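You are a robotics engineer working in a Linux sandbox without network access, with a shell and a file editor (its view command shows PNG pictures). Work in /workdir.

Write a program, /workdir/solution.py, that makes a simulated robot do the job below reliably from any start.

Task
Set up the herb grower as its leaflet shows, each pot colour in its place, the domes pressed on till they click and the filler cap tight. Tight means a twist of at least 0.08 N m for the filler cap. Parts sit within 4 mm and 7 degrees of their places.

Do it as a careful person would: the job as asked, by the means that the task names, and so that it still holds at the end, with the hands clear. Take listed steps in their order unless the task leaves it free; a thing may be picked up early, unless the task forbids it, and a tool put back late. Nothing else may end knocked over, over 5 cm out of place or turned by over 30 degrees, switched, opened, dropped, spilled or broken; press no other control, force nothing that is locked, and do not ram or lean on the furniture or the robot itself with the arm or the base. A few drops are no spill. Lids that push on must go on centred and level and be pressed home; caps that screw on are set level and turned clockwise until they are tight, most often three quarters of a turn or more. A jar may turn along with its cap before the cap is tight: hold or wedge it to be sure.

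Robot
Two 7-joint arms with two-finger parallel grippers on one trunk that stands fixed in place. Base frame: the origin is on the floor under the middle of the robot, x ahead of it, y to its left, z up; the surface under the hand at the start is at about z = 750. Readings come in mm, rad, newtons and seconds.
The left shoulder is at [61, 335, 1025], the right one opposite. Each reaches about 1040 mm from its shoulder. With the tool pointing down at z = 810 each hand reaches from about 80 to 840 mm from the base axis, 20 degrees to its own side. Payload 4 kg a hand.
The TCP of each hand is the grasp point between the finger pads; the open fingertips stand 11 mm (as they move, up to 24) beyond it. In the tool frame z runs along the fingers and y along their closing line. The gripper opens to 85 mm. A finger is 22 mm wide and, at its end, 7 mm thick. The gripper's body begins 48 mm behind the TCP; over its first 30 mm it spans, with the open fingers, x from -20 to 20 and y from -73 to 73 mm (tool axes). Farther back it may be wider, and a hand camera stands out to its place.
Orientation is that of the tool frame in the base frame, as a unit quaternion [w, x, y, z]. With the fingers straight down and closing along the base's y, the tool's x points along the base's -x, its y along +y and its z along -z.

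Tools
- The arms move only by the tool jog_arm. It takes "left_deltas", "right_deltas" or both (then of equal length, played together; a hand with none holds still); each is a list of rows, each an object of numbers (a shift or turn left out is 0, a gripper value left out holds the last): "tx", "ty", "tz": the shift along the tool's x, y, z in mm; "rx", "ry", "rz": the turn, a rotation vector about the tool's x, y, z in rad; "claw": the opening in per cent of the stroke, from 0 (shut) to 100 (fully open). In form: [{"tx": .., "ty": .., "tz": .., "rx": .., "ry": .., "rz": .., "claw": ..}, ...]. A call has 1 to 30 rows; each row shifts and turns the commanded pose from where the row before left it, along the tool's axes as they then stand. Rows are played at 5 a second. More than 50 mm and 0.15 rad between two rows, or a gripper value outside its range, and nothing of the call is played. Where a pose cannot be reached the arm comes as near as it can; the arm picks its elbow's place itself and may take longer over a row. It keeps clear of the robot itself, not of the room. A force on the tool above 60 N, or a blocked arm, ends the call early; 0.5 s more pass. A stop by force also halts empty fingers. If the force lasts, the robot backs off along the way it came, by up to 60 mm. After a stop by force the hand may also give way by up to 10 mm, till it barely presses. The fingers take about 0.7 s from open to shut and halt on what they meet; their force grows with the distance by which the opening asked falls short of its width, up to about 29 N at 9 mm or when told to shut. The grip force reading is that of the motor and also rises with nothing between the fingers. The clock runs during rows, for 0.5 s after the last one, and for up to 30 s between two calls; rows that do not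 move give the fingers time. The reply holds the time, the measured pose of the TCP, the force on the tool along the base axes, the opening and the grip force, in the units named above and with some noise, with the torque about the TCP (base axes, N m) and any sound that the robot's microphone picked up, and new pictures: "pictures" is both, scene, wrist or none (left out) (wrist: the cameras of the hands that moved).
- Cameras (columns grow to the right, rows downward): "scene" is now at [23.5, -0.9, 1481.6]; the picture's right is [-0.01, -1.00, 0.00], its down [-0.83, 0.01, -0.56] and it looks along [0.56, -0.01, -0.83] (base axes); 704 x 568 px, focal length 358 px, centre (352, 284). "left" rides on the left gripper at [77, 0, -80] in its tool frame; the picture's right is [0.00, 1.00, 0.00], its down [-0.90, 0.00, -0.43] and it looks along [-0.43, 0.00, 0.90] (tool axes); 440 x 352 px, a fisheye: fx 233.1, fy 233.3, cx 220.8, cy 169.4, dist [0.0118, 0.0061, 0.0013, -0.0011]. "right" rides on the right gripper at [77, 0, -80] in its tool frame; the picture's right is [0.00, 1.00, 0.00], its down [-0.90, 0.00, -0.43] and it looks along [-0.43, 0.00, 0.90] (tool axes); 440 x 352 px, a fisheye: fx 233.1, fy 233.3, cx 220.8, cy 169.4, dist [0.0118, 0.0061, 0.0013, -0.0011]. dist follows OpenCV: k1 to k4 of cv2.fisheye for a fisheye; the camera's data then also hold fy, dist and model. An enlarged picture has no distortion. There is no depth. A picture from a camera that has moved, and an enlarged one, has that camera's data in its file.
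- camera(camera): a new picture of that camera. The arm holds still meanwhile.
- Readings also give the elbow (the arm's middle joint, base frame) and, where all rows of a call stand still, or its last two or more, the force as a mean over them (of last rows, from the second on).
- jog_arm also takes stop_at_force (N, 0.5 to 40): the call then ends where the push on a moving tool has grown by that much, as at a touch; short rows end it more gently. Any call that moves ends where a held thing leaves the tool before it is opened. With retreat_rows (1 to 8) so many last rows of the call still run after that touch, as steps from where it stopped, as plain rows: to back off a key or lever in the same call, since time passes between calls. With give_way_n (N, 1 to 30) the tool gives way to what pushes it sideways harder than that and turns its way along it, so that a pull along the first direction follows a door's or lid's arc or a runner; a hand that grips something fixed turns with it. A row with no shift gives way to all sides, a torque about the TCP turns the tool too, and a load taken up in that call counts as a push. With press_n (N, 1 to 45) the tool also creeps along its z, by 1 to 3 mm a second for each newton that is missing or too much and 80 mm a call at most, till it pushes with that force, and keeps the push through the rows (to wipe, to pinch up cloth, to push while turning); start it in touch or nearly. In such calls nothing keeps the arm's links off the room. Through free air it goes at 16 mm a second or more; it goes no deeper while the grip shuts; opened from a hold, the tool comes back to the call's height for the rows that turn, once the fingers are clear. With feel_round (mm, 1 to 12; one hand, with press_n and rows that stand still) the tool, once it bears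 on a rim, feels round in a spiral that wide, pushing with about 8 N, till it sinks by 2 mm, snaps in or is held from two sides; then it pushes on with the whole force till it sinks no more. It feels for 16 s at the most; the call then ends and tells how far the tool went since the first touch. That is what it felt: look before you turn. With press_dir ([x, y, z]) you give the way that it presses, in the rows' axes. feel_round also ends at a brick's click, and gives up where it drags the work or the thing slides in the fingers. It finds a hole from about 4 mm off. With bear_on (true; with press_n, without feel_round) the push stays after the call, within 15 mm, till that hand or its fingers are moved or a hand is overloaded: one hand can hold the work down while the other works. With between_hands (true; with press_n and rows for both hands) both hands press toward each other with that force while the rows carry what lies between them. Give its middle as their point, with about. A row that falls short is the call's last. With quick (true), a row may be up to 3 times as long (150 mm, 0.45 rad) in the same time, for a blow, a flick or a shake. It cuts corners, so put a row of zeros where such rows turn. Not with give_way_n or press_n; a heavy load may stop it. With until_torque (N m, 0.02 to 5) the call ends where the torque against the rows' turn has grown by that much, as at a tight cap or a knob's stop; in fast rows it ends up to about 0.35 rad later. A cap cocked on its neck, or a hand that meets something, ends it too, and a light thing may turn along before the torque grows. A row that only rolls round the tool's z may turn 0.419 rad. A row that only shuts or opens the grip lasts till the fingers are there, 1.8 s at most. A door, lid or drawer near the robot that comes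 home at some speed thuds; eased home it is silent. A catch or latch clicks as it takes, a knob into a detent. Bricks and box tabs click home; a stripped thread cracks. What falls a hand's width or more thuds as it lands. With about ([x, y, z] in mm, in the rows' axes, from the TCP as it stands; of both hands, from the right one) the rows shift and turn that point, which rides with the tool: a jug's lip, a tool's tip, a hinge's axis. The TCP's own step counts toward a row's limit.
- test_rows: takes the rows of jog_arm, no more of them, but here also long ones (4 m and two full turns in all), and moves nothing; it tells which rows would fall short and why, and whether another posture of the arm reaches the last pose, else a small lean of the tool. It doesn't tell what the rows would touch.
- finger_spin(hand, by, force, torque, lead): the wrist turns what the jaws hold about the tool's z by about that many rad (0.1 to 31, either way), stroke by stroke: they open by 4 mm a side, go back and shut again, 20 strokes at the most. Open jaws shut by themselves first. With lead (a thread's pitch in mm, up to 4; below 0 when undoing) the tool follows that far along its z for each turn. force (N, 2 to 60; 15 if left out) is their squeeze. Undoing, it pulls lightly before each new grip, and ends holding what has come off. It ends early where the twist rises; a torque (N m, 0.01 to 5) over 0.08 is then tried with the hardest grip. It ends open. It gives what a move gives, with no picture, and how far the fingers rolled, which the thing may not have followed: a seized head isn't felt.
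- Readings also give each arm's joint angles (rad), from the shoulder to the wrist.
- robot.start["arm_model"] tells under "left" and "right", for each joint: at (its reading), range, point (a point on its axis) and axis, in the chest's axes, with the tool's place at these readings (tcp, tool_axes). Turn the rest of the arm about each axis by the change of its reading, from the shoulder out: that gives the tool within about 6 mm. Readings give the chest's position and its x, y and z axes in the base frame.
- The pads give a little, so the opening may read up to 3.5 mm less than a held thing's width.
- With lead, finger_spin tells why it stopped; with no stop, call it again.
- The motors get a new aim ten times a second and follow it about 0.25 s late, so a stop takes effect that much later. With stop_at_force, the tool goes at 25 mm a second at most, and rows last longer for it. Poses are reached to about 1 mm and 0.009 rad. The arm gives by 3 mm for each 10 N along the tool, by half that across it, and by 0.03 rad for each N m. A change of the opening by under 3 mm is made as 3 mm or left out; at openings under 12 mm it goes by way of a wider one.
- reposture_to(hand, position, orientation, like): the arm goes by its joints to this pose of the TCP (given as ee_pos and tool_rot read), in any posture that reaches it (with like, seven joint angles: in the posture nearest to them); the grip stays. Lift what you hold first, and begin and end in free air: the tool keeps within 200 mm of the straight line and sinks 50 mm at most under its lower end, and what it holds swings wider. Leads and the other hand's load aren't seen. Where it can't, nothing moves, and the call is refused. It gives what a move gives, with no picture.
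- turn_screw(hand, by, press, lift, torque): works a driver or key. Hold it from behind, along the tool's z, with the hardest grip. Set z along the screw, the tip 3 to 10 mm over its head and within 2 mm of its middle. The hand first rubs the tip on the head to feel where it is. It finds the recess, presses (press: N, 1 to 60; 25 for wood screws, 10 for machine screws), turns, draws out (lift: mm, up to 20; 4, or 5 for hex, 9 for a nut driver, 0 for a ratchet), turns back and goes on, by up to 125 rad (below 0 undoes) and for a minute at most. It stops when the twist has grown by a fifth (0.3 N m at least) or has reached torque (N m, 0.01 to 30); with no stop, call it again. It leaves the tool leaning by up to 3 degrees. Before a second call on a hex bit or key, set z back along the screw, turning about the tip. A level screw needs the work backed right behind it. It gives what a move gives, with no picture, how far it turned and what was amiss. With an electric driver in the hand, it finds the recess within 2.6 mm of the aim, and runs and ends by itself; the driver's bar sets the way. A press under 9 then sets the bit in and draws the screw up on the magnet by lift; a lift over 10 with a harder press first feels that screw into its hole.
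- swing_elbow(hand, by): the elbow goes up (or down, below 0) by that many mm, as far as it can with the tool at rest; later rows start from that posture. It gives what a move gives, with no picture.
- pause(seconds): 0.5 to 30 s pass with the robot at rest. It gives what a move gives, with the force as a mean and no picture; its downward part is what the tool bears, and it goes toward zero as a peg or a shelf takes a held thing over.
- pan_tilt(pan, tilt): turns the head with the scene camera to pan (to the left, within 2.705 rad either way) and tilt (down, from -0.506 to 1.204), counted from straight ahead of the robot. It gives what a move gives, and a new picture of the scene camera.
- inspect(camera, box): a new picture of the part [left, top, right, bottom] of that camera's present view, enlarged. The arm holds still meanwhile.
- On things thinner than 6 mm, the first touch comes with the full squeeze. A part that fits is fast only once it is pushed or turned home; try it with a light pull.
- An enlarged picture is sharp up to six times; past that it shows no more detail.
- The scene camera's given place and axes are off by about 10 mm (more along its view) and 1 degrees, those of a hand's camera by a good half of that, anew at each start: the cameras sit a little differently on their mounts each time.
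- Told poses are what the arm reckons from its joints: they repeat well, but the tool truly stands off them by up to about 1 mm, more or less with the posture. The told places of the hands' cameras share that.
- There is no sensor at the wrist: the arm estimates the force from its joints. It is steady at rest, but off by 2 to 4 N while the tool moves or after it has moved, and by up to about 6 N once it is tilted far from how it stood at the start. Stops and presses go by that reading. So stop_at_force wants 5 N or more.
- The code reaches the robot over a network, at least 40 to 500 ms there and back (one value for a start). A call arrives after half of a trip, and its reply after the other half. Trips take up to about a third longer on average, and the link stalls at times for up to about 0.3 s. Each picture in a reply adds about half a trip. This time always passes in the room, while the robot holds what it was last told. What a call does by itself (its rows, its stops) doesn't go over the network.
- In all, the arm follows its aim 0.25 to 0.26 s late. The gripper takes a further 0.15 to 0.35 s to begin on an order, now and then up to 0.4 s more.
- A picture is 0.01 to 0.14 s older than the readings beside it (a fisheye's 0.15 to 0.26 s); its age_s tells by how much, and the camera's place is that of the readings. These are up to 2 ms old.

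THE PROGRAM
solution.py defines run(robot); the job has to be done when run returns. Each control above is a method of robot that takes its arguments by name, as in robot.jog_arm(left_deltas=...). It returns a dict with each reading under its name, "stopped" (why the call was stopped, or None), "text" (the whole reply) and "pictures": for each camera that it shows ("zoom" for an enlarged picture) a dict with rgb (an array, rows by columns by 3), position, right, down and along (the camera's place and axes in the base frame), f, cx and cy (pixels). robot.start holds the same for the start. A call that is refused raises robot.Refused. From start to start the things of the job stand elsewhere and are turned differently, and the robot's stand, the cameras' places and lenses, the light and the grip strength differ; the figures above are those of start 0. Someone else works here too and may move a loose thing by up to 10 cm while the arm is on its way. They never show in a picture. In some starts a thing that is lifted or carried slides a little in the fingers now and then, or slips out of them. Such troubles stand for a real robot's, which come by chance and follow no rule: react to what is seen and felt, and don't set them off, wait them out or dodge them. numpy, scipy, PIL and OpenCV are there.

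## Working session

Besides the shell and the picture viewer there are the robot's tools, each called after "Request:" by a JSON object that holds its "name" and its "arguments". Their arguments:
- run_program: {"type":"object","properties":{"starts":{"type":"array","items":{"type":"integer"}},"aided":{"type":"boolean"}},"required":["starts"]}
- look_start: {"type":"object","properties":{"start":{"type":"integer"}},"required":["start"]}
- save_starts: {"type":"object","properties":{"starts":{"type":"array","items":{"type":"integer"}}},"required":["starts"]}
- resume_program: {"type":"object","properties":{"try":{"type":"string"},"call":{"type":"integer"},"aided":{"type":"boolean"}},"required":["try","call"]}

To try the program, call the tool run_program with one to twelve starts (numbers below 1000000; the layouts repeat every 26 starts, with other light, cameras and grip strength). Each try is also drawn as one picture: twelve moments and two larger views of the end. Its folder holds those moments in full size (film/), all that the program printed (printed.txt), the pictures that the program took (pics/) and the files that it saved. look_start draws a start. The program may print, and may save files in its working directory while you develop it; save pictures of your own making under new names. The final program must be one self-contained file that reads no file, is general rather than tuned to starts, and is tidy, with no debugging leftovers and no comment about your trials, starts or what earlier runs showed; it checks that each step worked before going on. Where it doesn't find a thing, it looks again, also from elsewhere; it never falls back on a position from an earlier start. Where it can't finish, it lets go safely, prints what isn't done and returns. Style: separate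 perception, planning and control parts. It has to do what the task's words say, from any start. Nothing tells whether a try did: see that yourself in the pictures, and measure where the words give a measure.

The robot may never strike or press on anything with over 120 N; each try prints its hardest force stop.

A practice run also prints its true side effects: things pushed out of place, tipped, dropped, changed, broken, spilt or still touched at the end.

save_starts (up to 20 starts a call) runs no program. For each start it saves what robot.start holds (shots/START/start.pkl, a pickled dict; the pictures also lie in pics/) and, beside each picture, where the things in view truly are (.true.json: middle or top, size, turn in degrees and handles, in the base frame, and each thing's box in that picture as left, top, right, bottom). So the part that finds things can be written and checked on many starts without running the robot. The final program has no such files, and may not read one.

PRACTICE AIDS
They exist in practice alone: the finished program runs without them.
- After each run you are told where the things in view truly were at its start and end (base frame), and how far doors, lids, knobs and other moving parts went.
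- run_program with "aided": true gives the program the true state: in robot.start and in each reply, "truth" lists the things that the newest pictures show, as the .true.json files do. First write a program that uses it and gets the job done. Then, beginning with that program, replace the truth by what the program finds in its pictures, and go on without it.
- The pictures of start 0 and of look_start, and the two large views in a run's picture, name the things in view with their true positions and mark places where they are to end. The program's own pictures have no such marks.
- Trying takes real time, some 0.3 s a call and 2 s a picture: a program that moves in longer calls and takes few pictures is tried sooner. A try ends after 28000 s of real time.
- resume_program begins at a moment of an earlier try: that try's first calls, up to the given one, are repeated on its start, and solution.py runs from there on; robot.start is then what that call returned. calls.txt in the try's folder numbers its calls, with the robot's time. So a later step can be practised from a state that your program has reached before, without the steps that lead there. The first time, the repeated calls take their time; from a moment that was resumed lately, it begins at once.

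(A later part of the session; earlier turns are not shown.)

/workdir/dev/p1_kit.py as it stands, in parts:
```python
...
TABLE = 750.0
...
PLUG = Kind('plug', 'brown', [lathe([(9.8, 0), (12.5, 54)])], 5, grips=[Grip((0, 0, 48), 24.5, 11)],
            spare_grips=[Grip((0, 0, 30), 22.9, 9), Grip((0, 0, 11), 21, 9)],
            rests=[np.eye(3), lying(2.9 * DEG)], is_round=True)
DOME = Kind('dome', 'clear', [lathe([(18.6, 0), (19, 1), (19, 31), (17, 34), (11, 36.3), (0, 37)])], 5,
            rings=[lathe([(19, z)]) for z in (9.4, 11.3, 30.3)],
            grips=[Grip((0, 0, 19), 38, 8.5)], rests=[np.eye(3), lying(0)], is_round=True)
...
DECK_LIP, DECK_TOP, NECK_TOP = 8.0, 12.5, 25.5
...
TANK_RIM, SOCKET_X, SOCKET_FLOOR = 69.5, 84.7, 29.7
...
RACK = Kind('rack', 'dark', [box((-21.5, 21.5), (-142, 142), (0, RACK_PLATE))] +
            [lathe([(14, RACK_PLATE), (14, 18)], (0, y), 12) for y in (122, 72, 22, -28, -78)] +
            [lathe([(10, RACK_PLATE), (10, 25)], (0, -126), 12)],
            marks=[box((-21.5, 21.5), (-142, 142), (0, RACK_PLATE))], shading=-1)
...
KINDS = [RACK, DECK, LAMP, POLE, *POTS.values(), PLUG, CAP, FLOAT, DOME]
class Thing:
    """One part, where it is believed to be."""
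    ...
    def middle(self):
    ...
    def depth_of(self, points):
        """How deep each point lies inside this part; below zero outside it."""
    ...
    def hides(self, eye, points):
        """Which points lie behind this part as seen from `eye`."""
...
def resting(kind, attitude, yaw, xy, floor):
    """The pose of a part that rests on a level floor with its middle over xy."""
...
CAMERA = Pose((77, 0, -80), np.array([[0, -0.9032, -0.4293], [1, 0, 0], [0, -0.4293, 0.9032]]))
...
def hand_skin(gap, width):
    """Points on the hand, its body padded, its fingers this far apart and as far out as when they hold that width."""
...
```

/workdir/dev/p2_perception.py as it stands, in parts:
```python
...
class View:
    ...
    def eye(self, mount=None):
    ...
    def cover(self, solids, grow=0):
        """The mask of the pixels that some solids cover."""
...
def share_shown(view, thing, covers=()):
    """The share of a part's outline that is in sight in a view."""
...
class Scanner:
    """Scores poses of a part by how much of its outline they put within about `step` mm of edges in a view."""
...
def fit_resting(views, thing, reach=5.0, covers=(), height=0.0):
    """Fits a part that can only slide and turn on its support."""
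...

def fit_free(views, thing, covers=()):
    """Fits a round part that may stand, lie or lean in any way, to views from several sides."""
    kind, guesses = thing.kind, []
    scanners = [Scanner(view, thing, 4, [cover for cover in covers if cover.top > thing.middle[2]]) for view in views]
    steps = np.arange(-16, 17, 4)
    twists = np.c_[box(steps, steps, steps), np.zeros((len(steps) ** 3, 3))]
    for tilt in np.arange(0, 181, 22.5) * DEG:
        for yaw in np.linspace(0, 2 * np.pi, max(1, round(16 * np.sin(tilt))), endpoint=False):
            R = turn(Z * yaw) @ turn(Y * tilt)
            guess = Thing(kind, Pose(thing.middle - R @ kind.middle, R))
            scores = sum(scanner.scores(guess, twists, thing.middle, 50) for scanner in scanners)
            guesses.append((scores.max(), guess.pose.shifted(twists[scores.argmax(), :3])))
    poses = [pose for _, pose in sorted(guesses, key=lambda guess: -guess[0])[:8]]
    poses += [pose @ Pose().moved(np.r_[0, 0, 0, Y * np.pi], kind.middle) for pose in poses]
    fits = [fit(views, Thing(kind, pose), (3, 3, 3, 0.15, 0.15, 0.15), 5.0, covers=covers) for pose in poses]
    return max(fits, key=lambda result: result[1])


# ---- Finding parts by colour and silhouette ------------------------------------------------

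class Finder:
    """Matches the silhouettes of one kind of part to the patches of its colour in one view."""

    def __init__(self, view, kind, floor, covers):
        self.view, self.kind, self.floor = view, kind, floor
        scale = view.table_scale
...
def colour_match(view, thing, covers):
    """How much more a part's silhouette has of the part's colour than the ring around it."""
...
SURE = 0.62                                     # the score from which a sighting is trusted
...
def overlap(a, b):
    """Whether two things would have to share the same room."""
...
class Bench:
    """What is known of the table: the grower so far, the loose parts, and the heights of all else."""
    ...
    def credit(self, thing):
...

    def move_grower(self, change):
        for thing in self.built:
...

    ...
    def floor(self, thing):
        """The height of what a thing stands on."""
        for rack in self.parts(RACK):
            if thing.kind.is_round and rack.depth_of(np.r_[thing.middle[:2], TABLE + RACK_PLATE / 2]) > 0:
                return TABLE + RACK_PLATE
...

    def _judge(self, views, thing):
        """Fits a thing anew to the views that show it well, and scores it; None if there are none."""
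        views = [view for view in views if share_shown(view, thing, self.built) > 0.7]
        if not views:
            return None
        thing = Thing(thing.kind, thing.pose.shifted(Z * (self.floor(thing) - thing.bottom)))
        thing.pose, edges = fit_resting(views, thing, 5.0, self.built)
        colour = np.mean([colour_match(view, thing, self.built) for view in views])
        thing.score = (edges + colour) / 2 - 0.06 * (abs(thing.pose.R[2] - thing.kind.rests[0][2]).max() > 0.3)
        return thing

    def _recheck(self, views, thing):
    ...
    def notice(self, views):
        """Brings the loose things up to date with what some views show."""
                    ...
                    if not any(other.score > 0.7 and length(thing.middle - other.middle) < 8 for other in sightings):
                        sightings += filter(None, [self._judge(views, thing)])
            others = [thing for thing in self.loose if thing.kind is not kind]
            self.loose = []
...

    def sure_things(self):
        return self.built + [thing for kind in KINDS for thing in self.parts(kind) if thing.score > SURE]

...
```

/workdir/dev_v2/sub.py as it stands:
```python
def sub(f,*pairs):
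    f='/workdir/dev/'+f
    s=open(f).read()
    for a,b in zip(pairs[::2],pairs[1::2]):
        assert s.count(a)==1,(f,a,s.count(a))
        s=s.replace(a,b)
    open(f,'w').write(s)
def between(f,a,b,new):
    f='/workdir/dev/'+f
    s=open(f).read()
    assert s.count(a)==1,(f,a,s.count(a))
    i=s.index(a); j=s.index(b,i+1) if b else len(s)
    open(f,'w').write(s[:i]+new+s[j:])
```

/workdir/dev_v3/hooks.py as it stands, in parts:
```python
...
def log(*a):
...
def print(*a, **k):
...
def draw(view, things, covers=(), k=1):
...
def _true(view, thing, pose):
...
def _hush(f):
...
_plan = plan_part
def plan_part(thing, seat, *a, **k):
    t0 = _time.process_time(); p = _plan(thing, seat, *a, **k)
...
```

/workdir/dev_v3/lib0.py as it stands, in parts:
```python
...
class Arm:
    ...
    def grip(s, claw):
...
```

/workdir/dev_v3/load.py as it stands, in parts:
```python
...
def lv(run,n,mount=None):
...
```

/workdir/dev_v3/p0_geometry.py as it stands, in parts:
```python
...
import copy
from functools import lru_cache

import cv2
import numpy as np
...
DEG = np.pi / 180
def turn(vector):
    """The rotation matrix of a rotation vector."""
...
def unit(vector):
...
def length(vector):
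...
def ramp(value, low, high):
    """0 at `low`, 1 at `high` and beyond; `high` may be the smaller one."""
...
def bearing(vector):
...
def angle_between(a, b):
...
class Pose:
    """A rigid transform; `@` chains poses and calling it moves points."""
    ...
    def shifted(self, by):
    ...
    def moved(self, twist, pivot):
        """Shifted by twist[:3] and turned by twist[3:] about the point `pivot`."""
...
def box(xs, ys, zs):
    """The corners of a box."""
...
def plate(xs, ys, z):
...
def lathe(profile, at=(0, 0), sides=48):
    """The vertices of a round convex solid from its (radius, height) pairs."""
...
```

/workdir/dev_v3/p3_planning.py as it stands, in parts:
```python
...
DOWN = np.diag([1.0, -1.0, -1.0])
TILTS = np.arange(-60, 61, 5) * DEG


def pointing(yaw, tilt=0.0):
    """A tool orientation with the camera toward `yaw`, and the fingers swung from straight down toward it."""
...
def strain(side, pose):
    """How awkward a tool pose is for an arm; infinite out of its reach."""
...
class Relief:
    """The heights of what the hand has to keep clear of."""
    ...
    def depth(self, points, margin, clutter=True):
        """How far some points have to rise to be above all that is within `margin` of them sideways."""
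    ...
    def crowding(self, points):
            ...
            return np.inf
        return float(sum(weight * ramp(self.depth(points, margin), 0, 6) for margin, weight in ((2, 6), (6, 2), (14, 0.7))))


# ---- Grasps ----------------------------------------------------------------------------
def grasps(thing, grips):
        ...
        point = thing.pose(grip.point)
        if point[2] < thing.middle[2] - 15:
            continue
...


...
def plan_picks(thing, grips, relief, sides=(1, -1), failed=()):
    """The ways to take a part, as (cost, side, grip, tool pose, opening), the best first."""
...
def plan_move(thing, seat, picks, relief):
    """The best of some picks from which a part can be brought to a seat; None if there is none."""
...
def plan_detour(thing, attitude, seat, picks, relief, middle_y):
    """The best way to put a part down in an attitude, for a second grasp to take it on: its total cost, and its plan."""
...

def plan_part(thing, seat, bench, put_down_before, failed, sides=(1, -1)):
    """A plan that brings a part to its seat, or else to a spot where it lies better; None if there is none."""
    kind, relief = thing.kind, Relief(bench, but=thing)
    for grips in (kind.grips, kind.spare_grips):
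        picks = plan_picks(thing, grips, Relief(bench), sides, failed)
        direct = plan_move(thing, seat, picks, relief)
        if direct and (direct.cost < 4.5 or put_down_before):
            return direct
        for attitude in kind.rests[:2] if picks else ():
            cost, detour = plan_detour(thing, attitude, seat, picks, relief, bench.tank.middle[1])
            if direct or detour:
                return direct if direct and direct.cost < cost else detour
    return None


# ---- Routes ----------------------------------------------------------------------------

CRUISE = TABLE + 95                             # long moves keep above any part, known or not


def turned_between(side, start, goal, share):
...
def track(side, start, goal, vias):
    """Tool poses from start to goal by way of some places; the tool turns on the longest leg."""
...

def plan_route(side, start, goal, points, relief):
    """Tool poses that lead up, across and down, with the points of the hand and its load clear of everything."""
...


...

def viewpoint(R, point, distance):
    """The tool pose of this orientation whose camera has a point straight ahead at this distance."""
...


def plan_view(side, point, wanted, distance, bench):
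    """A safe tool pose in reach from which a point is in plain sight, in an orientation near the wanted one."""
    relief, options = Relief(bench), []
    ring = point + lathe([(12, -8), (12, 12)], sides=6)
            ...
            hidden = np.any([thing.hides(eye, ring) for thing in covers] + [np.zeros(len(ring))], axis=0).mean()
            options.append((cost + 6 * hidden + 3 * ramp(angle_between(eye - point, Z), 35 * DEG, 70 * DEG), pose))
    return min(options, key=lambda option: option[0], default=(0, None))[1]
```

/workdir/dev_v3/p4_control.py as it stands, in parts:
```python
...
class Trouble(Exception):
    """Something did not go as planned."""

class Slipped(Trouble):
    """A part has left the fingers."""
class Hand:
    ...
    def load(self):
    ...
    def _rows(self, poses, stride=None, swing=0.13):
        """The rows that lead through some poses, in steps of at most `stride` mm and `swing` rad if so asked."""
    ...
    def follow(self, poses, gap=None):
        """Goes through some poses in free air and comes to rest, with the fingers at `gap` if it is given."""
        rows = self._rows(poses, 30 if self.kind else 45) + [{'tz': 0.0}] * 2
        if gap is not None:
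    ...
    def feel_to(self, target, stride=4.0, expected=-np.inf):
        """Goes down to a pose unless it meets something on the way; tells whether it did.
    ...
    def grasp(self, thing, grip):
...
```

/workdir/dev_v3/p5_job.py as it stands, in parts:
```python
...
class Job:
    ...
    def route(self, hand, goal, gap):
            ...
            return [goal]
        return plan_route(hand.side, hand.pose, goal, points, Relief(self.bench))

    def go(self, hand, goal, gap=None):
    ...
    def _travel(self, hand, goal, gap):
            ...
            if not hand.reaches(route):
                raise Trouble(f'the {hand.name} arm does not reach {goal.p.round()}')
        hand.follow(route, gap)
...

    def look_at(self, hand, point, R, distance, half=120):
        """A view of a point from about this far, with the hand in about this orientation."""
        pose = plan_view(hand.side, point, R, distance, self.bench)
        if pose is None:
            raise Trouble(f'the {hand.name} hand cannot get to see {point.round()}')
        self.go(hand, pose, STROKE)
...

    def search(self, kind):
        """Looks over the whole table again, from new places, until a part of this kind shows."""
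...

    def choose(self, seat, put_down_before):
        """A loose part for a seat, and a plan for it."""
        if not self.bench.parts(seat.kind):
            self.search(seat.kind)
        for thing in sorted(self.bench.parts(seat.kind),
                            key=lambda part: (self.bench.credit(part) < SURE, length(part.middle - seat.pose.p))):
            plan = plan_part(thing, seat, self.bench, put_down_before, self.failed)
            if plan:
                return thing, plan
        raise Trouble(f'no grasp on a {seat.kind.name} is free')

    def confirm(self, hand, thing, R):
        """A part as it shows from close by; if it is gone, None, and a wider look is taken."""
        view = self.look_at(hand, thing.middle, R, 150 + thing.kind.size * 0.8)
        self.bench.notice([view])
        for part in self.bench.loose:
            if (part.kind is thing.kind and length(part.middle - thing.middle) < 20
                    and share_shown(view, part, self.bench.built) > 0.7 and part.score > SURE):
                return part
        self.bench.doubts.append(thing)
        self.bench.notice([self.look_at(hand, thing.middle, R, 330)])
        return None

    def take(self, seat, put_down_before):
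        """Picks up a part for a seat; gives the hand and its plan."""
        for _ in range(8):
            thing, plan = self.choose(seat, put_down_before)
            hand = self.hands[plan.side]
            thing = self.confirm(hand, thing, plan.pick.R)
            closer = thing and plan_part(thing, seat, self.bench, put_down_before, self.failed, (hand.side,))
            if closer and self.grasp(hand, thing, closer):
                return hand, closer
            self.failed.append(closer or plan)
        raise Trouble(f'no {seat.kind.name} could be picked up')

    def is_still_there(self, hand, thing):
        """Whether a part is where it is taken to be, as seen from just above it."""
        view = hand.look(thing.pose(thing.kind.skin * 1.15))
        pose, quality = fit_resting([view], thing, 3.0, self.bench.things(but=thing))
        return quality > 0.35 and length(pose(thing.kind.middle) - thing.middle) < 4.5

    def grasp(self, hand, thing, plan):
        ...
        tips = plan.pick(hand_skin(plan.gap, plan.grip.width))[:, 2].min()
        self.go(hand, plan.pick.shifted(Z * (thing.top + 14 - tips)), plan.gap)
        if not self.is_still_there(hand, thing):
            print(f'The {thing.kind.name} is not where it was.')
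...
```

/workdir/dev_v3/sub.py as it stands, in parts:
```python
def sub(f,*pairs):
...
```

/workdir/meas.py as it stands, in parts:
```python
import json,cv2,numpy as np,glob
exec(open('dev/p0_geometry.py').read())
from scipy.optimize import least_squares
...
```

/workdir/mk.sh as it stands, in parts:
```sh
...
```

```bash
cd /workdir && python3 - <<'E'
import sys; sys.path.insert(0,'dev')
from sub import *
sub('p2_perception.py',
'''        thing = Thing(thing.kind, thing.pose.shifted(Z * (self.floor(thing) - thing.bottom)))
        thing.pose, edges = fit_resting(views, thing, 5.0, self.built)
        colour = np.mean([colour_match(view, thing, self.built) for view in views])
''','''        pose, edges = fit_resting(views, thing, 5.0, self.built)
        thing = Thing(thing.kind, pose)
        beside = [other for other in self.built if other.top > thing.middle[2]]
        colour = np.mean([colour_match(view, thing, beside) for view in views])
''',
'''                        sightings += filter(None, [self._judge(views, thing)])
''','''                        thing.pose = thing.pose.shifted(Z * (self.floor(thing) - TABLE))
                        sightings += filter(None, [self._judge(views, thing)])
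''',
'''    def sure_things(self):''','''    def study(self, views, thing):
        """Replaces a round part by what views from several sides show of it; gives None if they don't bear it out."""
        kind = thing.kind
        seen = Thing(kind, fit_free(views, thing, self.built)[0])
        axis, floor = seen.pose.R[:, 2], self.floor(seen)
        for rest in kind.rests + [turn(Y * np.pi)]:
            if abs(angle_between(axis, Z) - angle_between(rest[:, 2], Z)) < 4 * DEG:
                seen.pose = resting(kind, rest, bearing(axis), seen.middle, floor if seen.bottom < floor + 3 else seen.bottom)
        seen = self._judge(views, seen)
        self.loose = [other for other in self.loose if other is not thing]
        if seen and seen.score > SURE and seen.bottom > TABLE - 4 and not any(
                length(seen.middle - other.middle) < 15 for other in self.built):
            self.loose = [other for other in self.loose if other.score > 0.8 and other.kind is not kind
                          or not overlap(seen, other)] + [seen]
            return seen
        self.doubts.append(thing)
        return None

    def sure_things(self):''')

sub('p3_planning.py',
'''        return float(sum(weight * ramp(self.depth(points, margin), 0, 6) for margin, weight in ((2, 6), (6, 2), (14, 0.7))))
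''','''        return float(sum(weight * ramp(self.depth(points, margin), 0, 6)
                         for margin, weight in ((2, CRAMPED), (6, 2), (14, 0.7))))
''',
'''TILTS = np.arange(-60, 61, 5) * DEG
''','''TILTS = np.arange(-60, 61, 5) * DEG
CRAMPED = 30.0                                  # the cost of reaching into room that no view has shown to be free
''')
between('p3_planning.py','def plan_part(','# ---- Routes','''def plan_part(thing, seat, bench, put_down_before, failed, sides=(1, -1)):
    """A plan that brings a part to its seat, or else to a spot where it lies better; None if there is none."""
    kind, relief, best = thing.kind, Relief(bench, but=thing), (np.inf, None)
    for grips in (kind.grips, kind.spare_grips):
        picks = plan_picks(thing, grips, Relief(bench), sides, failed)
        direct = plan_move(thing, seat, picks, relief)
        if direct and direct.cost < (CRAMPED if put_down_before else 4.5):
            return direct
        if direct and direct.cost < best[0]:
            best = direct.cost, direct
        for attitude in kind.rests[:2]:
            if picks and picks[0][0] / 2 + 2 < best[0]:
                best = min(best, plan_detour(thing, attitude, seat, picks, relief, bench.tank.middle[1]),
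                           key=lambda way: way[0])
            if best[0] < 9:
                return best[1]
    return best[1]


''')
sub('p3_planning.py',
'''CRUISE = TABLE + 95                             # long moves keep above any part, known or not
''','''CRUISE = TABLE + 95                             # an empty hand keeps above any part, known or not
''')
between('p3_planning.py','def plan_route(','def viewpoint(','''def arch(heights):
    """The lowest course over some heights that rises and falls only once, and not too steeply."""
    steps = abs(np.arange(len(heights)) - np.arange(len(heights))[:, None])
    heights = (heights - 30 * np.maximum(steps - 1, 0)).max(1)
    return np.minimum(np.maximum.accumulate(heights), np.maximum.accumulate(heights[::-1])[::-1])


def plan_route(side, start, goal, points, relief, low=False):
    """Tool poses that lead up, across and down, with the points of the hand and its load clear of everything.

    A low route follows what is on the table, so that a load has not far to fall.
    """
    routes = []
    for limit in (np.inf, 680, 560):
        vias = [np.array([limit, end.p[1]]) for end in (start, goal) if end.p[0] > limit + 20]
        if limit < np.inf and not vias:
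            continue
        poses = track(side, start, goal, vias)
        needed = 20 + np.array([pose.p[2] + relief.depth(pose(points), 14, clutter=min(
            length((pose.p - end.p)[:2]) for end in (start, goal)) > 30) for pose in poses])
        if low:
            heights = np.maximum(arch(needed), min(start.p[2], goal.p[2]))
            heights = np.maximum(heights, np.linspace(start.p[2], goal.p[2], len(poses)))
        else:
            cruise = CRUISE - min((points @ pose.R[2]).min() for pose in poses) if len(poses) > 4 else 0
            heights = np.linspace(*(max(end.p[2], cruise, *needed) for end in (start, goal)), len(poses))
        poses = [Pose((*pose.p[:2], z), pose.R) for pose, z in zip(poses, heights)]
        cost = heights.mean() + 3 * len(poses) + 100 * sum(strain(side, pose) == np.inf for pose in poses)
        routes.append((cost, poses + [goal]))
    return min(routes, key=lambda route: route[0])[1]


def hover_pose(goal, load, seat, points, relief):
    """A tool pose over a seat, drawn back from the camera's side until the seat shows past the held part."""
    mouth = seat.pose.p + lathe([(20, seat.entry)], sides=12)
    back = -unit(goal.R[:, 0] * (1, 1, 0))
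    for shift in (0, 15, 30, 45) if seat.mouth else (0,):
        rise = max(relief.depth(goal(points) + back * share * shift, 4) for share in (0, 0.5, 1))
        by = Z * max(seat.entry + 25, rise + 14) + back * shift
        if Thing(load.kind, load.pose.shifted(by)).hides((goal.shifted(by) @ CAMERA).p, mouth).mean() < 0.45:
            break
    return goal.shifted(by)


''')
sub('p3_planning.py',
'''            heights = np.maximum(arch(needed), min(start.p[2], goal.p[2]))
            heights = np.maximum(heights, np.linspace(start.p[2], goal.p[2], len(poses)))
''','''            heights = arch(np.r_[start.p[2], needed, goal.p[2]])[1:-1]
''',
'''def plan_view(side, point, wanted, distance, bench):
    """A safe tool pose in reach from which a point is in plain sight, in an orientation near the wanted one."""
''','''def plan_view(side, point, wanted, distance, bench, taken=()):
    """A safe tool pose in reach from which a point is in plain sight, in an orientation near the wanted one.

    It sees the point from another side than the views already taken.
    """
''',
'''            options.append((cost + 6 * hidden''','''            cost += sum(4 * ramp(angle_between(eye - point, view.eye().p - point), 40 * DEG, 10 * DEG) for view in taken)
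            options.append((cost + 6 * hidden''')

sub('p4_control.py',"self._rows(poses, 30 if self.kind else 45)","self._rows(poses, 22 if self.kind else 45)")

sub('p5_job.py',
'''        return plan_route(hand.side, hand.pose, goal, points, Relief(self.bench))
''','''        low = bool(hand.kind) and self.bench.accounts_for_all(hand.kind)
        return plan_route(hand.side, hand.pose, goal, points, Relief(self.bench), low)
''',
'''    def look_at(self, hand, point, R, distance, half=120):
        """A view of a point from about this far, with the hand in about this orientation."""
        pose = plan_view(hand.side, point, R, distance, self.bench)
''','''    def look_at(self, hand, point, R, distance, half=120, taken=()):
        """A view of a point from about this far, with the hand in about this orientation."""
        pose = plan_view(hand.side, point, R, distance, self.bench, taken)
''',
'''    def search(self, kind):''','''    def study(self, thing, views=(), hand=None):
        """A round part as views from three sides show it, some of them at hand; None if it isn't there."""
        hand, views = hand or self.hands[1 if thing.middle[1] > self.bench.tank.middle[1] else -1], list(views)
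        while len(views) < 3:
            views.append(self.look_at(hand, thing.middle, hand.pose.R if views else pointing(0), 180, 100, views))
        return self.bench.study(views, thing)

    def search(self, kind):''')
between('p5_job.py','    def choose(','    def is_still_there(','''    def choose(self, seat, put_down_before):
        """A loose part for a seat, and a plan for it; if none seems to offer a grasp, they get a closer look."""
        if not self.bench.parts(seat.kind):
            self.search(seat.kind)
        parts = sorted(self.bench.parts(seat.kind), key=lambda part: length(part.middle - seat.pose.p))
        sure = [part for part in parts if self.bench.credit(part) > SURE]
        doubtful = [part for part in parts if part not in sure]
        cramped = None
        for thing in chain(sure, map(self.study, doubtful + sure) if seat.kind.is_round else doubtful):
            plan = thing and plan_part(thing, seat, self.bench, put_down_before, self.failed)
            if plan and plan.cost < CRAMPED:
                return thing, plan
            cramped = (thing, plan) if plan else cramped
        if cramped:
            return cramped
        raise Trouble(f'no grasp on a {seat.kind.name} is free')

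    def confirm(self, hand, thing, R):
        """A part as it shows from close by; if it is gone, None, and a wider look is taken."""
        view = self.look_at(hand, thing.middle, R, 150 + thing.kind.size * 0.8)
        self.bench.notice([view])
        for part in self.bench.loose:
            if part.kind is thing.kind and length(part.middle - thing.middle) < 20:
                plain = share_shown(view, part, self.bench.built) > 0.7 and part.score > SURE
                if part.kind.is_round and not (plain and part.upright and not self.failed
                                               and fit_resting([view], part, 3.0, self.bench.built)[1] > 0.8):
                    part = self.study(part, [view], hand)
                    plain = part is not None
                if plain:
                    return part
                break
        self.bench.doubts.append(thing)
        self.bench.notice([self.look_at(hand, thing.middle, R, 330)])
        return None

    def take(self, seat, put_down_before):
        """Picks up a part for a seat; gives the hand and its plan."""
        for _ in range(8):
            thing, plan = self.choose(seat, put_down_before)
            hand = self.hands[plan.side]
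            try:
                thing = self.confirm(hand, thing, plan.pick.R)
                closer = thing and plan_part(thing, seat, self.bench, put_down_before, self.failed, (hand.side,))
                plan = closer or plan
                if closer and self.grasp(hand, thing, plan):
                    return hand, plan
            except OutOfReach as trouble:
                print(f'Trying another way: {trouble}.')
            self.failed.append(plan)
        raise Trouble(f'no {seat.kind.name} could be picked up')

''')
sub('p5_job.py',
"raise Trouble(f'the {hand.name} arm does not reach","raise OutOfReach(f'the {hand.name} arm does not reach",
"raise Trouble(f'the {hand.name} hand cannot get","raise OutOfReach(f'the {hand.name} hand cannot get",
"return quality > 0.35 and length(pose(thing","return quality > 0.42 and length(pose(thing",
'''        self.go(hand, plan.pick.shifted(Z * (thing.top + 14 - tips)), plan.gap)
''','''        over = plan.pick.shifted(Z * (thing.top + 14 - tips))
        unseen = Relief(self.bench).depth(over(hand_skin(plan.gap, plan.grip.width)), 2)
        self.go(hand, over.shifted(Z * max(0.0, unseen + 8)), plan.gap)
        if unseen > -8 and hand.feel_to(over):
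            print(f'Something is in the way to the {thing.kind.name}.')
            hand.rise(50)
            return False
''')
sub('p4_control.py','''class Slipped(Trouble):''','''class OutOfReach(Trouble):
    """An arm cannot get to a pose."""


class Slipped(Trouble):''')
sub('p0_geometry.py','from functools import lru_cache\n','from functools import lru_cache\nfrom itertools import chain\n')
sub('p2_perception.py','''    def move_grower(self''','''    def accounts_for_all(self, held):
        """Whether the place of every part is known, but for one of this kind in the hand."""
        kinds = [thing.kind for thing in self.built] + [held]
        return all(kinds.count(kind) + len(self.parts(kind)) >= kind.count for kind in KINDS if kind is not RACK)

    def move_grower(self''')
E
cat >> dev/hooks.py <<'E'
_study = _hush(Bench.study)
def _st(s, views, thing):
    t0 = _time.process_time(); r = _study(s, views, thing)
    _os.makedirs('ov', exist_ok=True)
    for v in views: cv2.imwrite('ov/%04d.jpg' % v.n, draw(v, [(r or thing, (255, 0, 255))], s.built))
    log('    study', [v.n for v in views], '%.1fs' % (_time.process_time() - t0), thing.kind.name, thing.middle.round(1), '->', r and '%s tilt %.0f bottom %.1f %.2f %s' % (r.middle.round(1), np.degrees(angle_between(r.pose.R[:, 2], Z)), r.bottom, r.score, _true(views[-1], r, r.pose)))
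    return r
Bench.study = _st
E
cat > t21.py <<'E'
exec(open('/workdir/t17.py').read().split("if __name__")[0])
_chain=chain
from itertools import chain
print(sorted(int(f[-6:-2]) for f in glob.glob('runs/016_start46/states/*')))
N=sorted(int(f[-6:-2]) for f in glob.glob('runs/016_start46/states/*'))
b,S,seat=state('016_start46',N[-2])
print([(t.middle,t.score) for t in b.parts(PLUG)], b.accounts_for_all(None))
t=[t for t in b.parts(PLUG) if not t.upright][0]; _chain(b,t,seat)
b,S,seat=state('016_start46',N[-1])
V=[lv('016_start46',n) for n in (42,184,280)]
t=b.study(V,b.parts(PLUG)[0]); print(t and (t.middle,t.score))
if t: _chain(b,t,seat)
E
python3 t21.py; python3 t17.py
```

```text
[48, 67, 89, 110, 141, 160, 179, 203, 222, 241, 296]
[(array([ 524.75, -517.99,  761.15]), np.float64(0.7946338502670864)), (array([ 510.82, -172.46,  777.  ]), np.float64(0.7764561474781877))] True
  17.6s cost 4.4 side -1 grip [ 0.  0. 48.] gap 50 pick [ 527.5 -531.7  777.7] yaw 101 tilt -30 -> STOP [ 606.  -437.6  777.2] yaw -3 tilt -29 tilt 87
  0.2s cost 4.0 side -1 grip [ 0.  0. 48.] gap 50 pick [ 593.1 -441.7  777.8] yaw 0 tilt 25 -> seat [517.2   6.6 841.8] yaw 150 tilt -62 tilt 0
None
  0.8s cost 3.8 side -1 grip [ 0.  0. 48.] gap 50 pick [ 520.6 -144.2  776.3] yaw 100 tilt 5 -> STOP [ 620.  -210.6  776.3] yaw -90 tilt 5 tilt 87
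  0.2s cost 3.2 side -1 grip [ 0.  0. 48.] gap 50 pick [ 620.  -217.7  777.8] yaw 90 tilt 25 -> seat [586.4 -46.4 842.3] yaw -75 tilt -62 tilt 0
green pot 1
  0.3s cost 2.9 side 1 grip [ 0.   0.  45.5] gap 71 pick [445.  273.4 785.7] yaw 57 tilt -45 -> seat [639.2  87.3 840.7] yaw -15 tilt 32 tilt 0
green pot 2
  8.6s cost 3.5 side 1 grip [0. 0. 9.] gap 54 pick [435.9 260.2 806.3] yaw -120 tilt 60 -> STOP [405.9 220.6 773.2] yaw -122 tilt -42 tilt 77
  0.3s cost 2.9 side 1 grip [ 0.   0.  45.5] gap 71 pick [433.9 274.2 785.7] yaw 60 tilt -45 -> seat [639.2  87.3 840.7] yaw -15 tilt 32 tilt 0
dome
  0.3s cost 4.3 side 1 grip [ 0.  0. 19.] gap 64 pick [436.2 259.6 781.4] yaw -123 tilt 60 -> seat [586.4  84.2 858.8] yaw 180 tilt -30 tilt 0
dome
  9.2s cost 2.8 side 1 grip [ 0.  0. 19.] gap 64 pick [434.8 258.4 782.5] yaw -120 tilt 50 -> STOP [414.8 235.2 778.5] yaw -124 tilt -39 tilt 90
  0.2s cost 4.3 side 1 grip [ 0.  0. 19.] gap 64 pick [425.7 258.3 781.4] yaw -120 tilt 60 -> seat [586.4  84.2 858.8] yaw 180 tilt -30 tilt 0
```

```bash
cd /workdir && python3 - <<'E'
exec(open('/workdir/t17.py').read().split("if __name__")[0])
b,S,seat=state('016_start46',296)
V=[lv('016_start46',n) for n in (42,184,280)]
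th=b.parts(PLUG)[0]; print(th.middle,th.score)
pose,q=fit_free(V,th,b.built); t=Thing(PLUG,pose); print(t.middle,q,t.bottom)
print([share_shown(v,t,b.built) for v in V])
print([colour_match(v,t,[o for o in b.built if o.top>t.middle[2]]) for v in V])
print([colour_match(v,t,[]) for v in V])
s=b._judge(V,t); print(s and (s.middle,s.score))
print([o.depth_of(t.pose(PLUG.skin)).max() for o in b.built[:2]])
E
```

```text
[ 510.82 -172.46  777.  ] 0.7764561474781877
[ 506.46 -181.08  775.24] 0.47959183673469385 746.9198573281521
[np.float64(0.6944444444444444), np.float64(0.6808510638297872), np.float64(0.6461538461538462)]
[np.float64(0.7657884712816865), np.float64(0.554690845188711), np.float64(0.8030629797459452)]
[np.float64(0.6312136286580705), np.float64(0.4397117465592902), np.float64(0.7516204350409258)]
None
[np.float64(3.3051962856884813), np.float64(-11.217625963498904)]
```

```bash
cd /workdir && python3 - <<'E'
exec(open('/workdir/t17.py').read().split("if __name__")[0])
b,S,seat=state('016_start46',296)
V=[lv('016_start46',n) for n in (42,184,280)]
print(b.built[0].pose.p,[v.built[0].pose.p for v in V])
th=b.parts(PLUG)[0]
_fit=fit
def fit(views,thing,*a,**k):
    p,q=_fit(views,thing,*a,**k); print(thing.middle,thing.pose.R[:,2],'->',p(thing.kind.middle),p.R[:,2],'%.2f'%q); return p,q
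fit_free(V,th,b.built)
print()
fit_free(V,th,V[-1].built)
E
```

```text
[564.29 -42.35 749.34] [array([561.81, -44.75, 750.  ]), array([563.49, -40.6 , 749.34]), array([563.69, -41.51, 749.34])]
[ 506.82 -180.46  777.  ] [ 0.19 -0.33 -0.92] -> [ 508.23 -180.28  778.42] [ 0.1  -0.35 -0.93] 0.44
[ 514.82 -180.46  785.  ] [-0.19  0.33  0.92] -> [ 514.49 -180.95  782.13] [-0.14  0.36  0.92] 0.48
[ 510.82 -184.46  765.  ] [-0.19 -0.33 -0.92] -> [ 510.02 -184.17  764.27] [-0.19 -0.3  -0.93] 0.36
[ 506.82 -188.46  761.  ] [0.19 0.33 0.92] -> [ 507.52 -187.65  760.09] [0.08 0.3  0.95] 0.42
[ 498.82 -180.46  769.  ] [ 0.59 -0.38 -0.71] -> [ 497.79 -180.67  769.64] [ 0.54 -0.4  -0.75] 0.40
[ 506.82 -184.46  761.  ] [-0.38  0.   -0.92] -> [ 506.73 -184.33  761.59] [-0.38 -0.09 -0.92] 0.38
[ 510.82 -184.46  777.  ] [ 0.  0. -1.] -> [ 510.44 -184.98  778.87] [-0.07 -0.04 -1.  ] 0.38
[ 498.82 -180.46  769.  ] [-0.92  0.38  0.  ] -> [ 498.97 -180.31  768.23] [-0.89  0.45  0.01] 0.29
[ 506.82 -180.46  777.  ] [-0.19  0.33  0.92] -> [ 506.46 -181.08  775.24] [-0.19  0.45  0.87] 0.48
[ 514.82 -180.46  785.  ] [ 0.19 -0.33 -0.92] -> [ 512.29 -180.66  782.78] [ 0.16 -0.34 -0.93] 0.46
[ 510.82 -184.46  765.  ] [0.19 0.33 0.92] -> [ 509.43 -186.1   762.49] [0.12 0.37 0.92] 0.40
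[ 506.82 -188.46  761.  ] [-0.19 -0.33 -0.92] -> [ 509.31 -187.9   763.52] [-0.17 -0.34 -0.92] 0.33
[ 498.82 -180.46  769.  ] [-0.59  0.38  0.71] -> [ 499.6  -181.51  770.21] [-0.52  0.44  0.73] 0.39
[ 506.82 -184.46  761.  ] [ 0.38 -0.    0.92] -> [ 507.3  -183.65  761.17] [0.27 0.05 0.96] 0.31
[ 510.82 -184.46  777.  ] [-0.  0.  1.] -> [ 511.51 -183.79  778.71] [ 0.02 -0.    1.  ] 0.35
[ 498.82 -180.46  769.  ] [ 0.92 -0.38 -0.  ] -> [ 496.92 -179.94  767.56] [ 0.93 -0.36 -0.05] 0.30

[ 510.82 -180.46  781.  ] [ 0.19 -0.33 -0.92] -> [ 510.43 -180.38  780.87] [ 0.09 -0.32 -0.94] 0.47
[ 514.82 -180.46  785.  ] [-0.19  0.33  0.92] -> [ 514.22 -180.94  781.73] [-0.14  0.35  0.93] 0.46
[ 510.82 -180.46  777.  ] [-0.19 -0.33 -0.92] -> [ 510.63 -180.79  776.86] [-0.12 -0.31 -0.94] 0.45
[ 506.82 -188.46  761.  ] [0.19 0.33 0.92] -> [ 507.65 -187.93  761.11] [0.11 0.3  0.95] 0.40
[ 498.82 -180.46  769.  ] [ 0.59 -0.38 -0.71] -> [ 497.74 -180.8   769.51] [ 0.53 -0.39 -0.75] 0.39
[ 506.82 -184.46  761.  ] [-0.38  0.   -0.92] -> [ 506.48 -184.44  761.34] [-0.39 -0.09 -0.92] 0.34
[ 510.82 -184.46  785.  ] [ 0.  0. -1.] -> [ 511.33 -184.96  783.6 ] [-0.03 -0.02 -1.  ] 0.34
[ 498.82 -184.46  761.  ] [0.92 0.   0.38] -> [ 497.87 -184.11  759.07] [0.91 0.02 0.41] 0.46
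[ 510.82 -180.46  781.  ] [-0.19  0.33  0.92] -> [ 510.9  -181.67  780.12] [-0.    0.39  0.92] 0.76
[ 514.82 -180.46  785.  ] [ 0.19 -0.33 -0.92] -> [ 512.27 -180.61  782.92] [ 0.15 -0.33 -0.93] 0.42
[ 510.82 -180.46  777.  ] [0.19 0.33 0.92] -> [ 511.19 -181.39  781.13] [0.07 0.34 0.94] 0.65
[ 506.82 -188.46  761.  ] [-0.19 -0.33 -0.92] -> [ 508.95 -188.11  763.57] [-0.18 -0.36 -0.92] 0.33
[ 498.82 -180.46  769.  ] [-0.59  0.38  0.71] -> [ 500.02 -180.93  770.69] [-0.54  0.42  0.73] 0.32
[ 506.82 -184.46  761.  ] [ 0.38 -0.    0.92] -> [ 507.06 -184.37  760.88] [0.27 0.08 0.96] 0.27
[ 510.82 -184.46  785.  ] [-0.  0.  1.] -> [ 512.86 -184.21  782.53] [-0.05  0.04  1.  ] 0.31
[ 498.82 -184.46  761.  ] [-0.92  0.   -0.38] -> [ 499.17 -184.34  760.5 ] [-0.92  0.05 -0.4 ] 0.34
```

```bash
cd /workdir && python3 - <<'E'
import sys; sys.path.insert(0,'dev')
from sub import *
between('p2_perception.py','def fit_free(','# ---- Finding parts by colour','''def fit_free(views, thing, covers=()):
    """Fits a round part that may stand, lie or lean in any way, to views from several sides."""
    kind, beside = thing.kind, [cover for cover in covers if cover.top > thing.middle[2]]
    scanners = {step: [Scanner(view, thing, step, beside) for view in views] for step in (4, 2)}

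    def placed(pose, vector, step, count):
        """The best score and pose of the part once it is turned by a vector of its own frame and shifted about."""
        guess = Thing(kind, pose @ Pose().moved(np.r_[0, 0, 0, vector], kind.middle))
        shifts = box(*[np.arange(-count, count + 1) * step] * 3)
        scores = sum(scanner.scores(guess, np.c_[shifts, 0 * shifts], guess.middle, 50) for scanner in scanners[step])
        return scores.max(), guess.pose.shifted(shifts[scores.argmax()])

    tilts = [tilt * turn(Z * yaw) @ Y for tilt in np.arange(0, 181, 22.5) * DEG
             for yaw in np.linspace(0, 2 * np.pi, max(1, round(16 * np.sin(tilt))), endpoint=False)]
    coarse = sorted((placed(Pose(thing.middle - kind.middle), tilt, 4, 4) for tilt in tilts), key=lambda way: -way[0])
    fits = []
    for pose in [placed(pose, flip, 4, 1)[1] for _, pose in coarse[:5] for flip in (0 * Y, np.pi * Y)]:
        _, pose = max((placed(pose, tilt, 2, 3) for tilt in plate(*[(-0.17, 0, 0.17)] * 2, 0)), key=lambda way: way[0])
        for reach in (4.0, 3.0):
            pose, quality = fit(views, Thing(kind, pose), (3, 3, 3, 0.15, 0.15, 0.15), reach, covers=covers)
        fits.append((pose, quality))
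    return max(fits, key=lambda result: result[1])


''')
sub('p2_perception.py','''    def _judge(self, views, thing):''','''    def _judge(self, views, thing, shown=0.7):''',
"if share_shown(view, thing, self.built) > 0.7]","if share_shown(view, thing, self.built) > shown]",
"        seen = self._judge(views, seen)\n","        seen = self._judge(views, seen, 0.4)\n")
E
python3 - <<'E'
exec(open('/workdir/t17.py').read().split("if __name__")[0])
_chain=chain
from itertools import chain
b,S,seat=state('016_start46',296)
V=[lv('016_start46',n) for n in (42,184,280)]
th=b.parts(PLUG)[0]
_fit=fit
def fit(views,thing,*a,**k):
    p,q=_fit(views,thing,*a,**k); 
    if a[1]==3: print(thing.middle,thing.pose.R[:,2],'->',p(thing.kind.middle),p.R[:,2],'%.2f'%q)
    return p,q
t0=time.time(); t=b.study(V,th); print(time.time()-t0,t and (t.middle,t.score))
fit=_fit
if t: _chain(b,t,seat)
V=[lv('016_start47',n) for n in (473,476,470)]
p,q=fit_free(V,Thing(DOME,Pose((374,-107,750))),V[0].built); print(p(DOME.middle),p.R[:,2],q)
V=[lv('016_start47',n) for n in (437,479,461)]
p,q=fit_free(V,Thing(DOME,Pose((643,-661,750))),V[0].built); print(p(DOME.middle),p.R[:,2],q,[t for t in V[0].truth if 'dome' in t['name']])
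E
```

```text
[ 509.51 -180.14  780.31] [ 0.05 -0.32 -0.95] -> [ 509.5  -180.15  780.27] [ 0.05 -0.32 -0.94] 0.50
[ 509.85 -181.17  779.49] [0.04 0.36 0.93] -> [ 509.79 -181.18  779.41] [0.04 0.36 0.93] 0.82
[ 509.81 -181.17  779.45] [0.04 0.36 0.93] -> [ 509.78 -181.16  779.39] [0.04 0.36 0.93] 0.80
[ 509.48 -180.2   780.14] [ 0.05 -0.33 -0.94] -> [ 509.51 -180.18  780.22] [ 0.05 -0.32 -0.94] 0.48
[ 510.09 -183.73  767.47] [-0.27 -0.16 -0.95] -> [ 509.98 -183.79  767.19] [-0.27 -0.15 -0.95] 0.33
[ 507.94 -183.41  757.6 ] [0.14 0.1  0.99] -> [ 507.98 -183.39  757.34] [0.14 0.1  0.98] 0.46
[ 508.42 -183.4   760.51] [0.17 0.11 0.98] -> [ 508.09 -183.23  759.67] [0.15 0.11 0.98] 0.40
[ 510.63 -182.96  767.92] [-0.21 -0.15 -0.97] -> [ 510.93 -182.87  768.42] [-0.21 -0.16 -0.96] 0.46
[ 508.07 -186.58  761.32] [-0.21 -0.18 -0.96] -> [ 507.77 -186.43  760.99] [-0.22 -0.18 -0.96] 0.36
[ 507.89 -185.75  753.06] [0.21 0.18 0.96] -> [ 507.67 -186.19  752.52] [0.23 0.19 0.95] 0.36
2.1875951290130615 (array([ 509.79, -181.16,  779.41]), np.float64(0.7543780887112472))
  1.5s cost 2.6 side -1 grip [ 0.  0. 11.] gap 47 pick [ 508.8 -190.6  781.6] yaw -96 tilt -15 -> STOP [ 421.8 -132.   775.6] yaw -79 tilt -36 tilt 0
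  0.9s cost 1.2 side -1 grip [ 0.  0. 48.] gap 50 pick [ 420.  -122.5  810.9] yaw 60 tilt 0 -> seat [530.3 -80.6 848.1] yaw 60 tilt 0 tilt 0
[ 374.94 -105.54  773.76] [ 0.01 -0.    1.  ] 0.9253731343283582
[ 643.39 -660.83  768.76] [0.68 0.73 0.01] 0.9238095238095239 [{'name': 'grow dome', 'centre': [651.0, 87.0, 847.0], 'size': [38.0, 38.0, 37.0], 'yaw': -139.0, 'tilt': 0, 'foot_top_z': [828.0, 865.0]}, {'name': 'grow dome', 'centre': [651.0, 10.0, 847.0], 'size': [38.0, 38.0, 37.0], 'yaw': 13.0, 'tilt': 0, 'foot_top_z': [828.0, 865.0]}]
```

```bash
cd /workdir && python3 - <<'E'
import sys; sys.path.insert(0,'dev')
from sub import *
sub('p2_perception.py',
'''    """Fits a round part that may stand, lie or lean in any way, to views from several sides."""''',
'''    """The likeliest poses of a round part that may stand, lie or lean in any way, by views from several sides."""''',
'''    fits = []
    for pose in [placed''','''    poses = []
    for pose in [placed''',
'''            pose, quality = fit(views, Thing(kind, pose), (3, 3, 3, 0.15, 0.15, 0.15), reach, covers=covers)
        fits.append((pose, quality))
    return max(fits, key=lambda result: result[1])
''','''            pose, _ = fit(views, Thing(kind, pose), (3, 3, 3, 0.15, 0.15, 0.15), reach, covers=covers)
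        poses.append(pose)
    return poses
''',
'''        for rack in self.parts(RACK):
            if thing.kind.is_round''','''        if thing.bottom > TABLE + TANK_RIM:
            return self.built[:2][-1].pose.p[2] + DECK_TOP
        for rack in self.parts(RACK):
            if thing.kind.is_round''')
between('p2_perception.py','    def study(self','    def sure_things','''    def _settled(self, kind, pose):
        """A round part set flat on what is under it, if it is nearly so in this pose."""
        thing = Thing(kind, pose)
        axis, floor = pose.R[:, 2], self.floor(thing)
        for rest in kind.rests + [turn(Y * np.pi)]:
            if abs(angle_between(axis, Z) - angle_between(rest[:, 2], Z)) < 4 * DEG and thing.bottom < floor + 8:
                return Thing(kind, resting(kind, rest, bearing(axis), thing.middle, floor))
        return Thing(kind, pose.shifted(Z * max(0.0, TABLE - thing.bottom)))

    def study(self, views, thing):
        """Replaces a round part by what views from several sides show of it; gives None if they don't bear it out."""
        kind = thing.kind
        options = [self._judge(views, self._settled(kind, pose), 0.4) for pose in fit_free(views, thing, self.built)]
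        seen = max(filter(None, options), key=lambda option: option.score, default=None)
        self.loose = [other for other in self.loose if other is not thing]
        if not seen or seen.score < SURE or any(length(seen.middle - other.middle) < 15 for other in self.built):
            self.doubts.append(thing)
            return None
        self.loose = [other for other in self.loose if other.score > 0.8 and other.kind is not kind
                      or not overlap(seen, other)] + [seen]
        return seen

''')
sub('p3_planning.py',"point[2] < thing.middle[2] - 15","point[2] < thing.middle[2] - 13")
E
cat > t22.py <<'E'
exec(open('/workdir/t17.py').read().split("if __name__")[0])
_chain=chain
from itertools import chain
b,S,seat=state('016_start46',296)
V=[lv('016_start46',n) for n in (42,184,280)]
t=b.study(V,b.parts(PLUG)[0]); print(t and (t.middle,t.score))
if t: _chain(b,t,seat)
b,S,seat=state('016_start47',376)
for ns,P in (((473,476,470),(374,-107,750)),((437,479,461),(643,-661,750))):
    t=b.study([lv('016_start47',n) for n in ns],Thing(DOME,Pose(P))); print(t and (t.middle,t.pose.R[:,2],t.score))
E
python3 t22.py; ./lg.sh 016_start47 0 3000 | grep "state\|>>" | head -40
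```

```text
(array([ 509.79, -181.16,  779.41]), np.float64(0.7543780887112472))
  1.1s cost 4.2 side -1 grip [ 0.  0. 30.] gap 49 pick [ 509.6 -182.5  798.8] yaw -96 tilt -10 -> STOP [ 420.6 -114.2  794.5] yaw 86 tilt -31 tilt 0
  0.9s cost 1.2 side -1 grip [ 0.  0. 48.] gap 50 pick [ 420.  -122.5  810.9] yaw 60 tilt 0 -> seat [530.3 -80.6 848.1] yaw 60 tilt 0 tilt 0
(array([ 374.88, -105.66,  768.5 ]), array([-0., -0., -1.]), np.float64(0.6706749330226769))
(array([ 643.33, -660.78,  769.  ]), array([0.68, 0.74, 0.  ]), np.float64(0.8591875946776886))
 72.0 == state 48 before pot deck 1
 110.3 >> Putting the pot deck back: the place for the pot deck is not where it was.
 152.3 >> The pot deck is in place.
 152.3 == state 87 before green pot 2
 176.8 >> The green pot is in place.
 176.8 == state 106 before purple pot 3
 202.5 >> The purple pot is in place.
 202.5 == state 125 before yellow pot 4
 227.4 >> The yellow pot is in place.
 227.4 == state 144 before yellow pot 5
 254.7 >> The yellow pot is in place.
 254.7 == state 163 before green pot 6
 281.6 >> The green pot is in place.
 281.6 == state 182 before plug 7
 311.5 >> The plug is in place.
 311.5 == state 203 before plug 8
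 357.3 >> The plug is in place.
 357.3 == state 235 before plug 9
 381.4 >> The plug is in place.
 381.4 == state 254 before plug 10
 407.3 >> The plug is in place.
 407.3 == state 273 before plug 11
 433.6 >> The plug is in place.
 433.6 == state 292 before dome 12
 495.1 >> The dome is in place.
 495.1 == state 329 before dome 13
 527.5 >> The dome is in place.
 527.5 == state 351 before dome 14
 565.4 >> The dome is in place.
 565.4 == state 376 before dome 15
 579.4 >> Looking again: the dome left the fingers.
 596.2 >> Looking again: the dome left the fingers.
 643.2 >> The fingers missed the dome.
 664.5 >> The fingers missed the dome.
 702.8 >> Starting this step anew: the right arm does not reach [ 640. -664. 827.].
 787.0 >> The fingers missed the dome.
 816.3 >> Starting this step anew: the right arm was stopped: S10 (right hand): the force on the tool passed its limit at 60 N (the readings are from after the stop) 
 926.8 >> The fingers missed the dome.
 975.9 >> The fingers missed the dome.
1009.8 >> Giving up: the right arm does not reach [ 635. -653. 825.].
```

```bash
cd /workdir && ./mk.sh && python3 -m pyflakes solution.py 2>/dev/null | head
```

```text
2182 solution.py
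```

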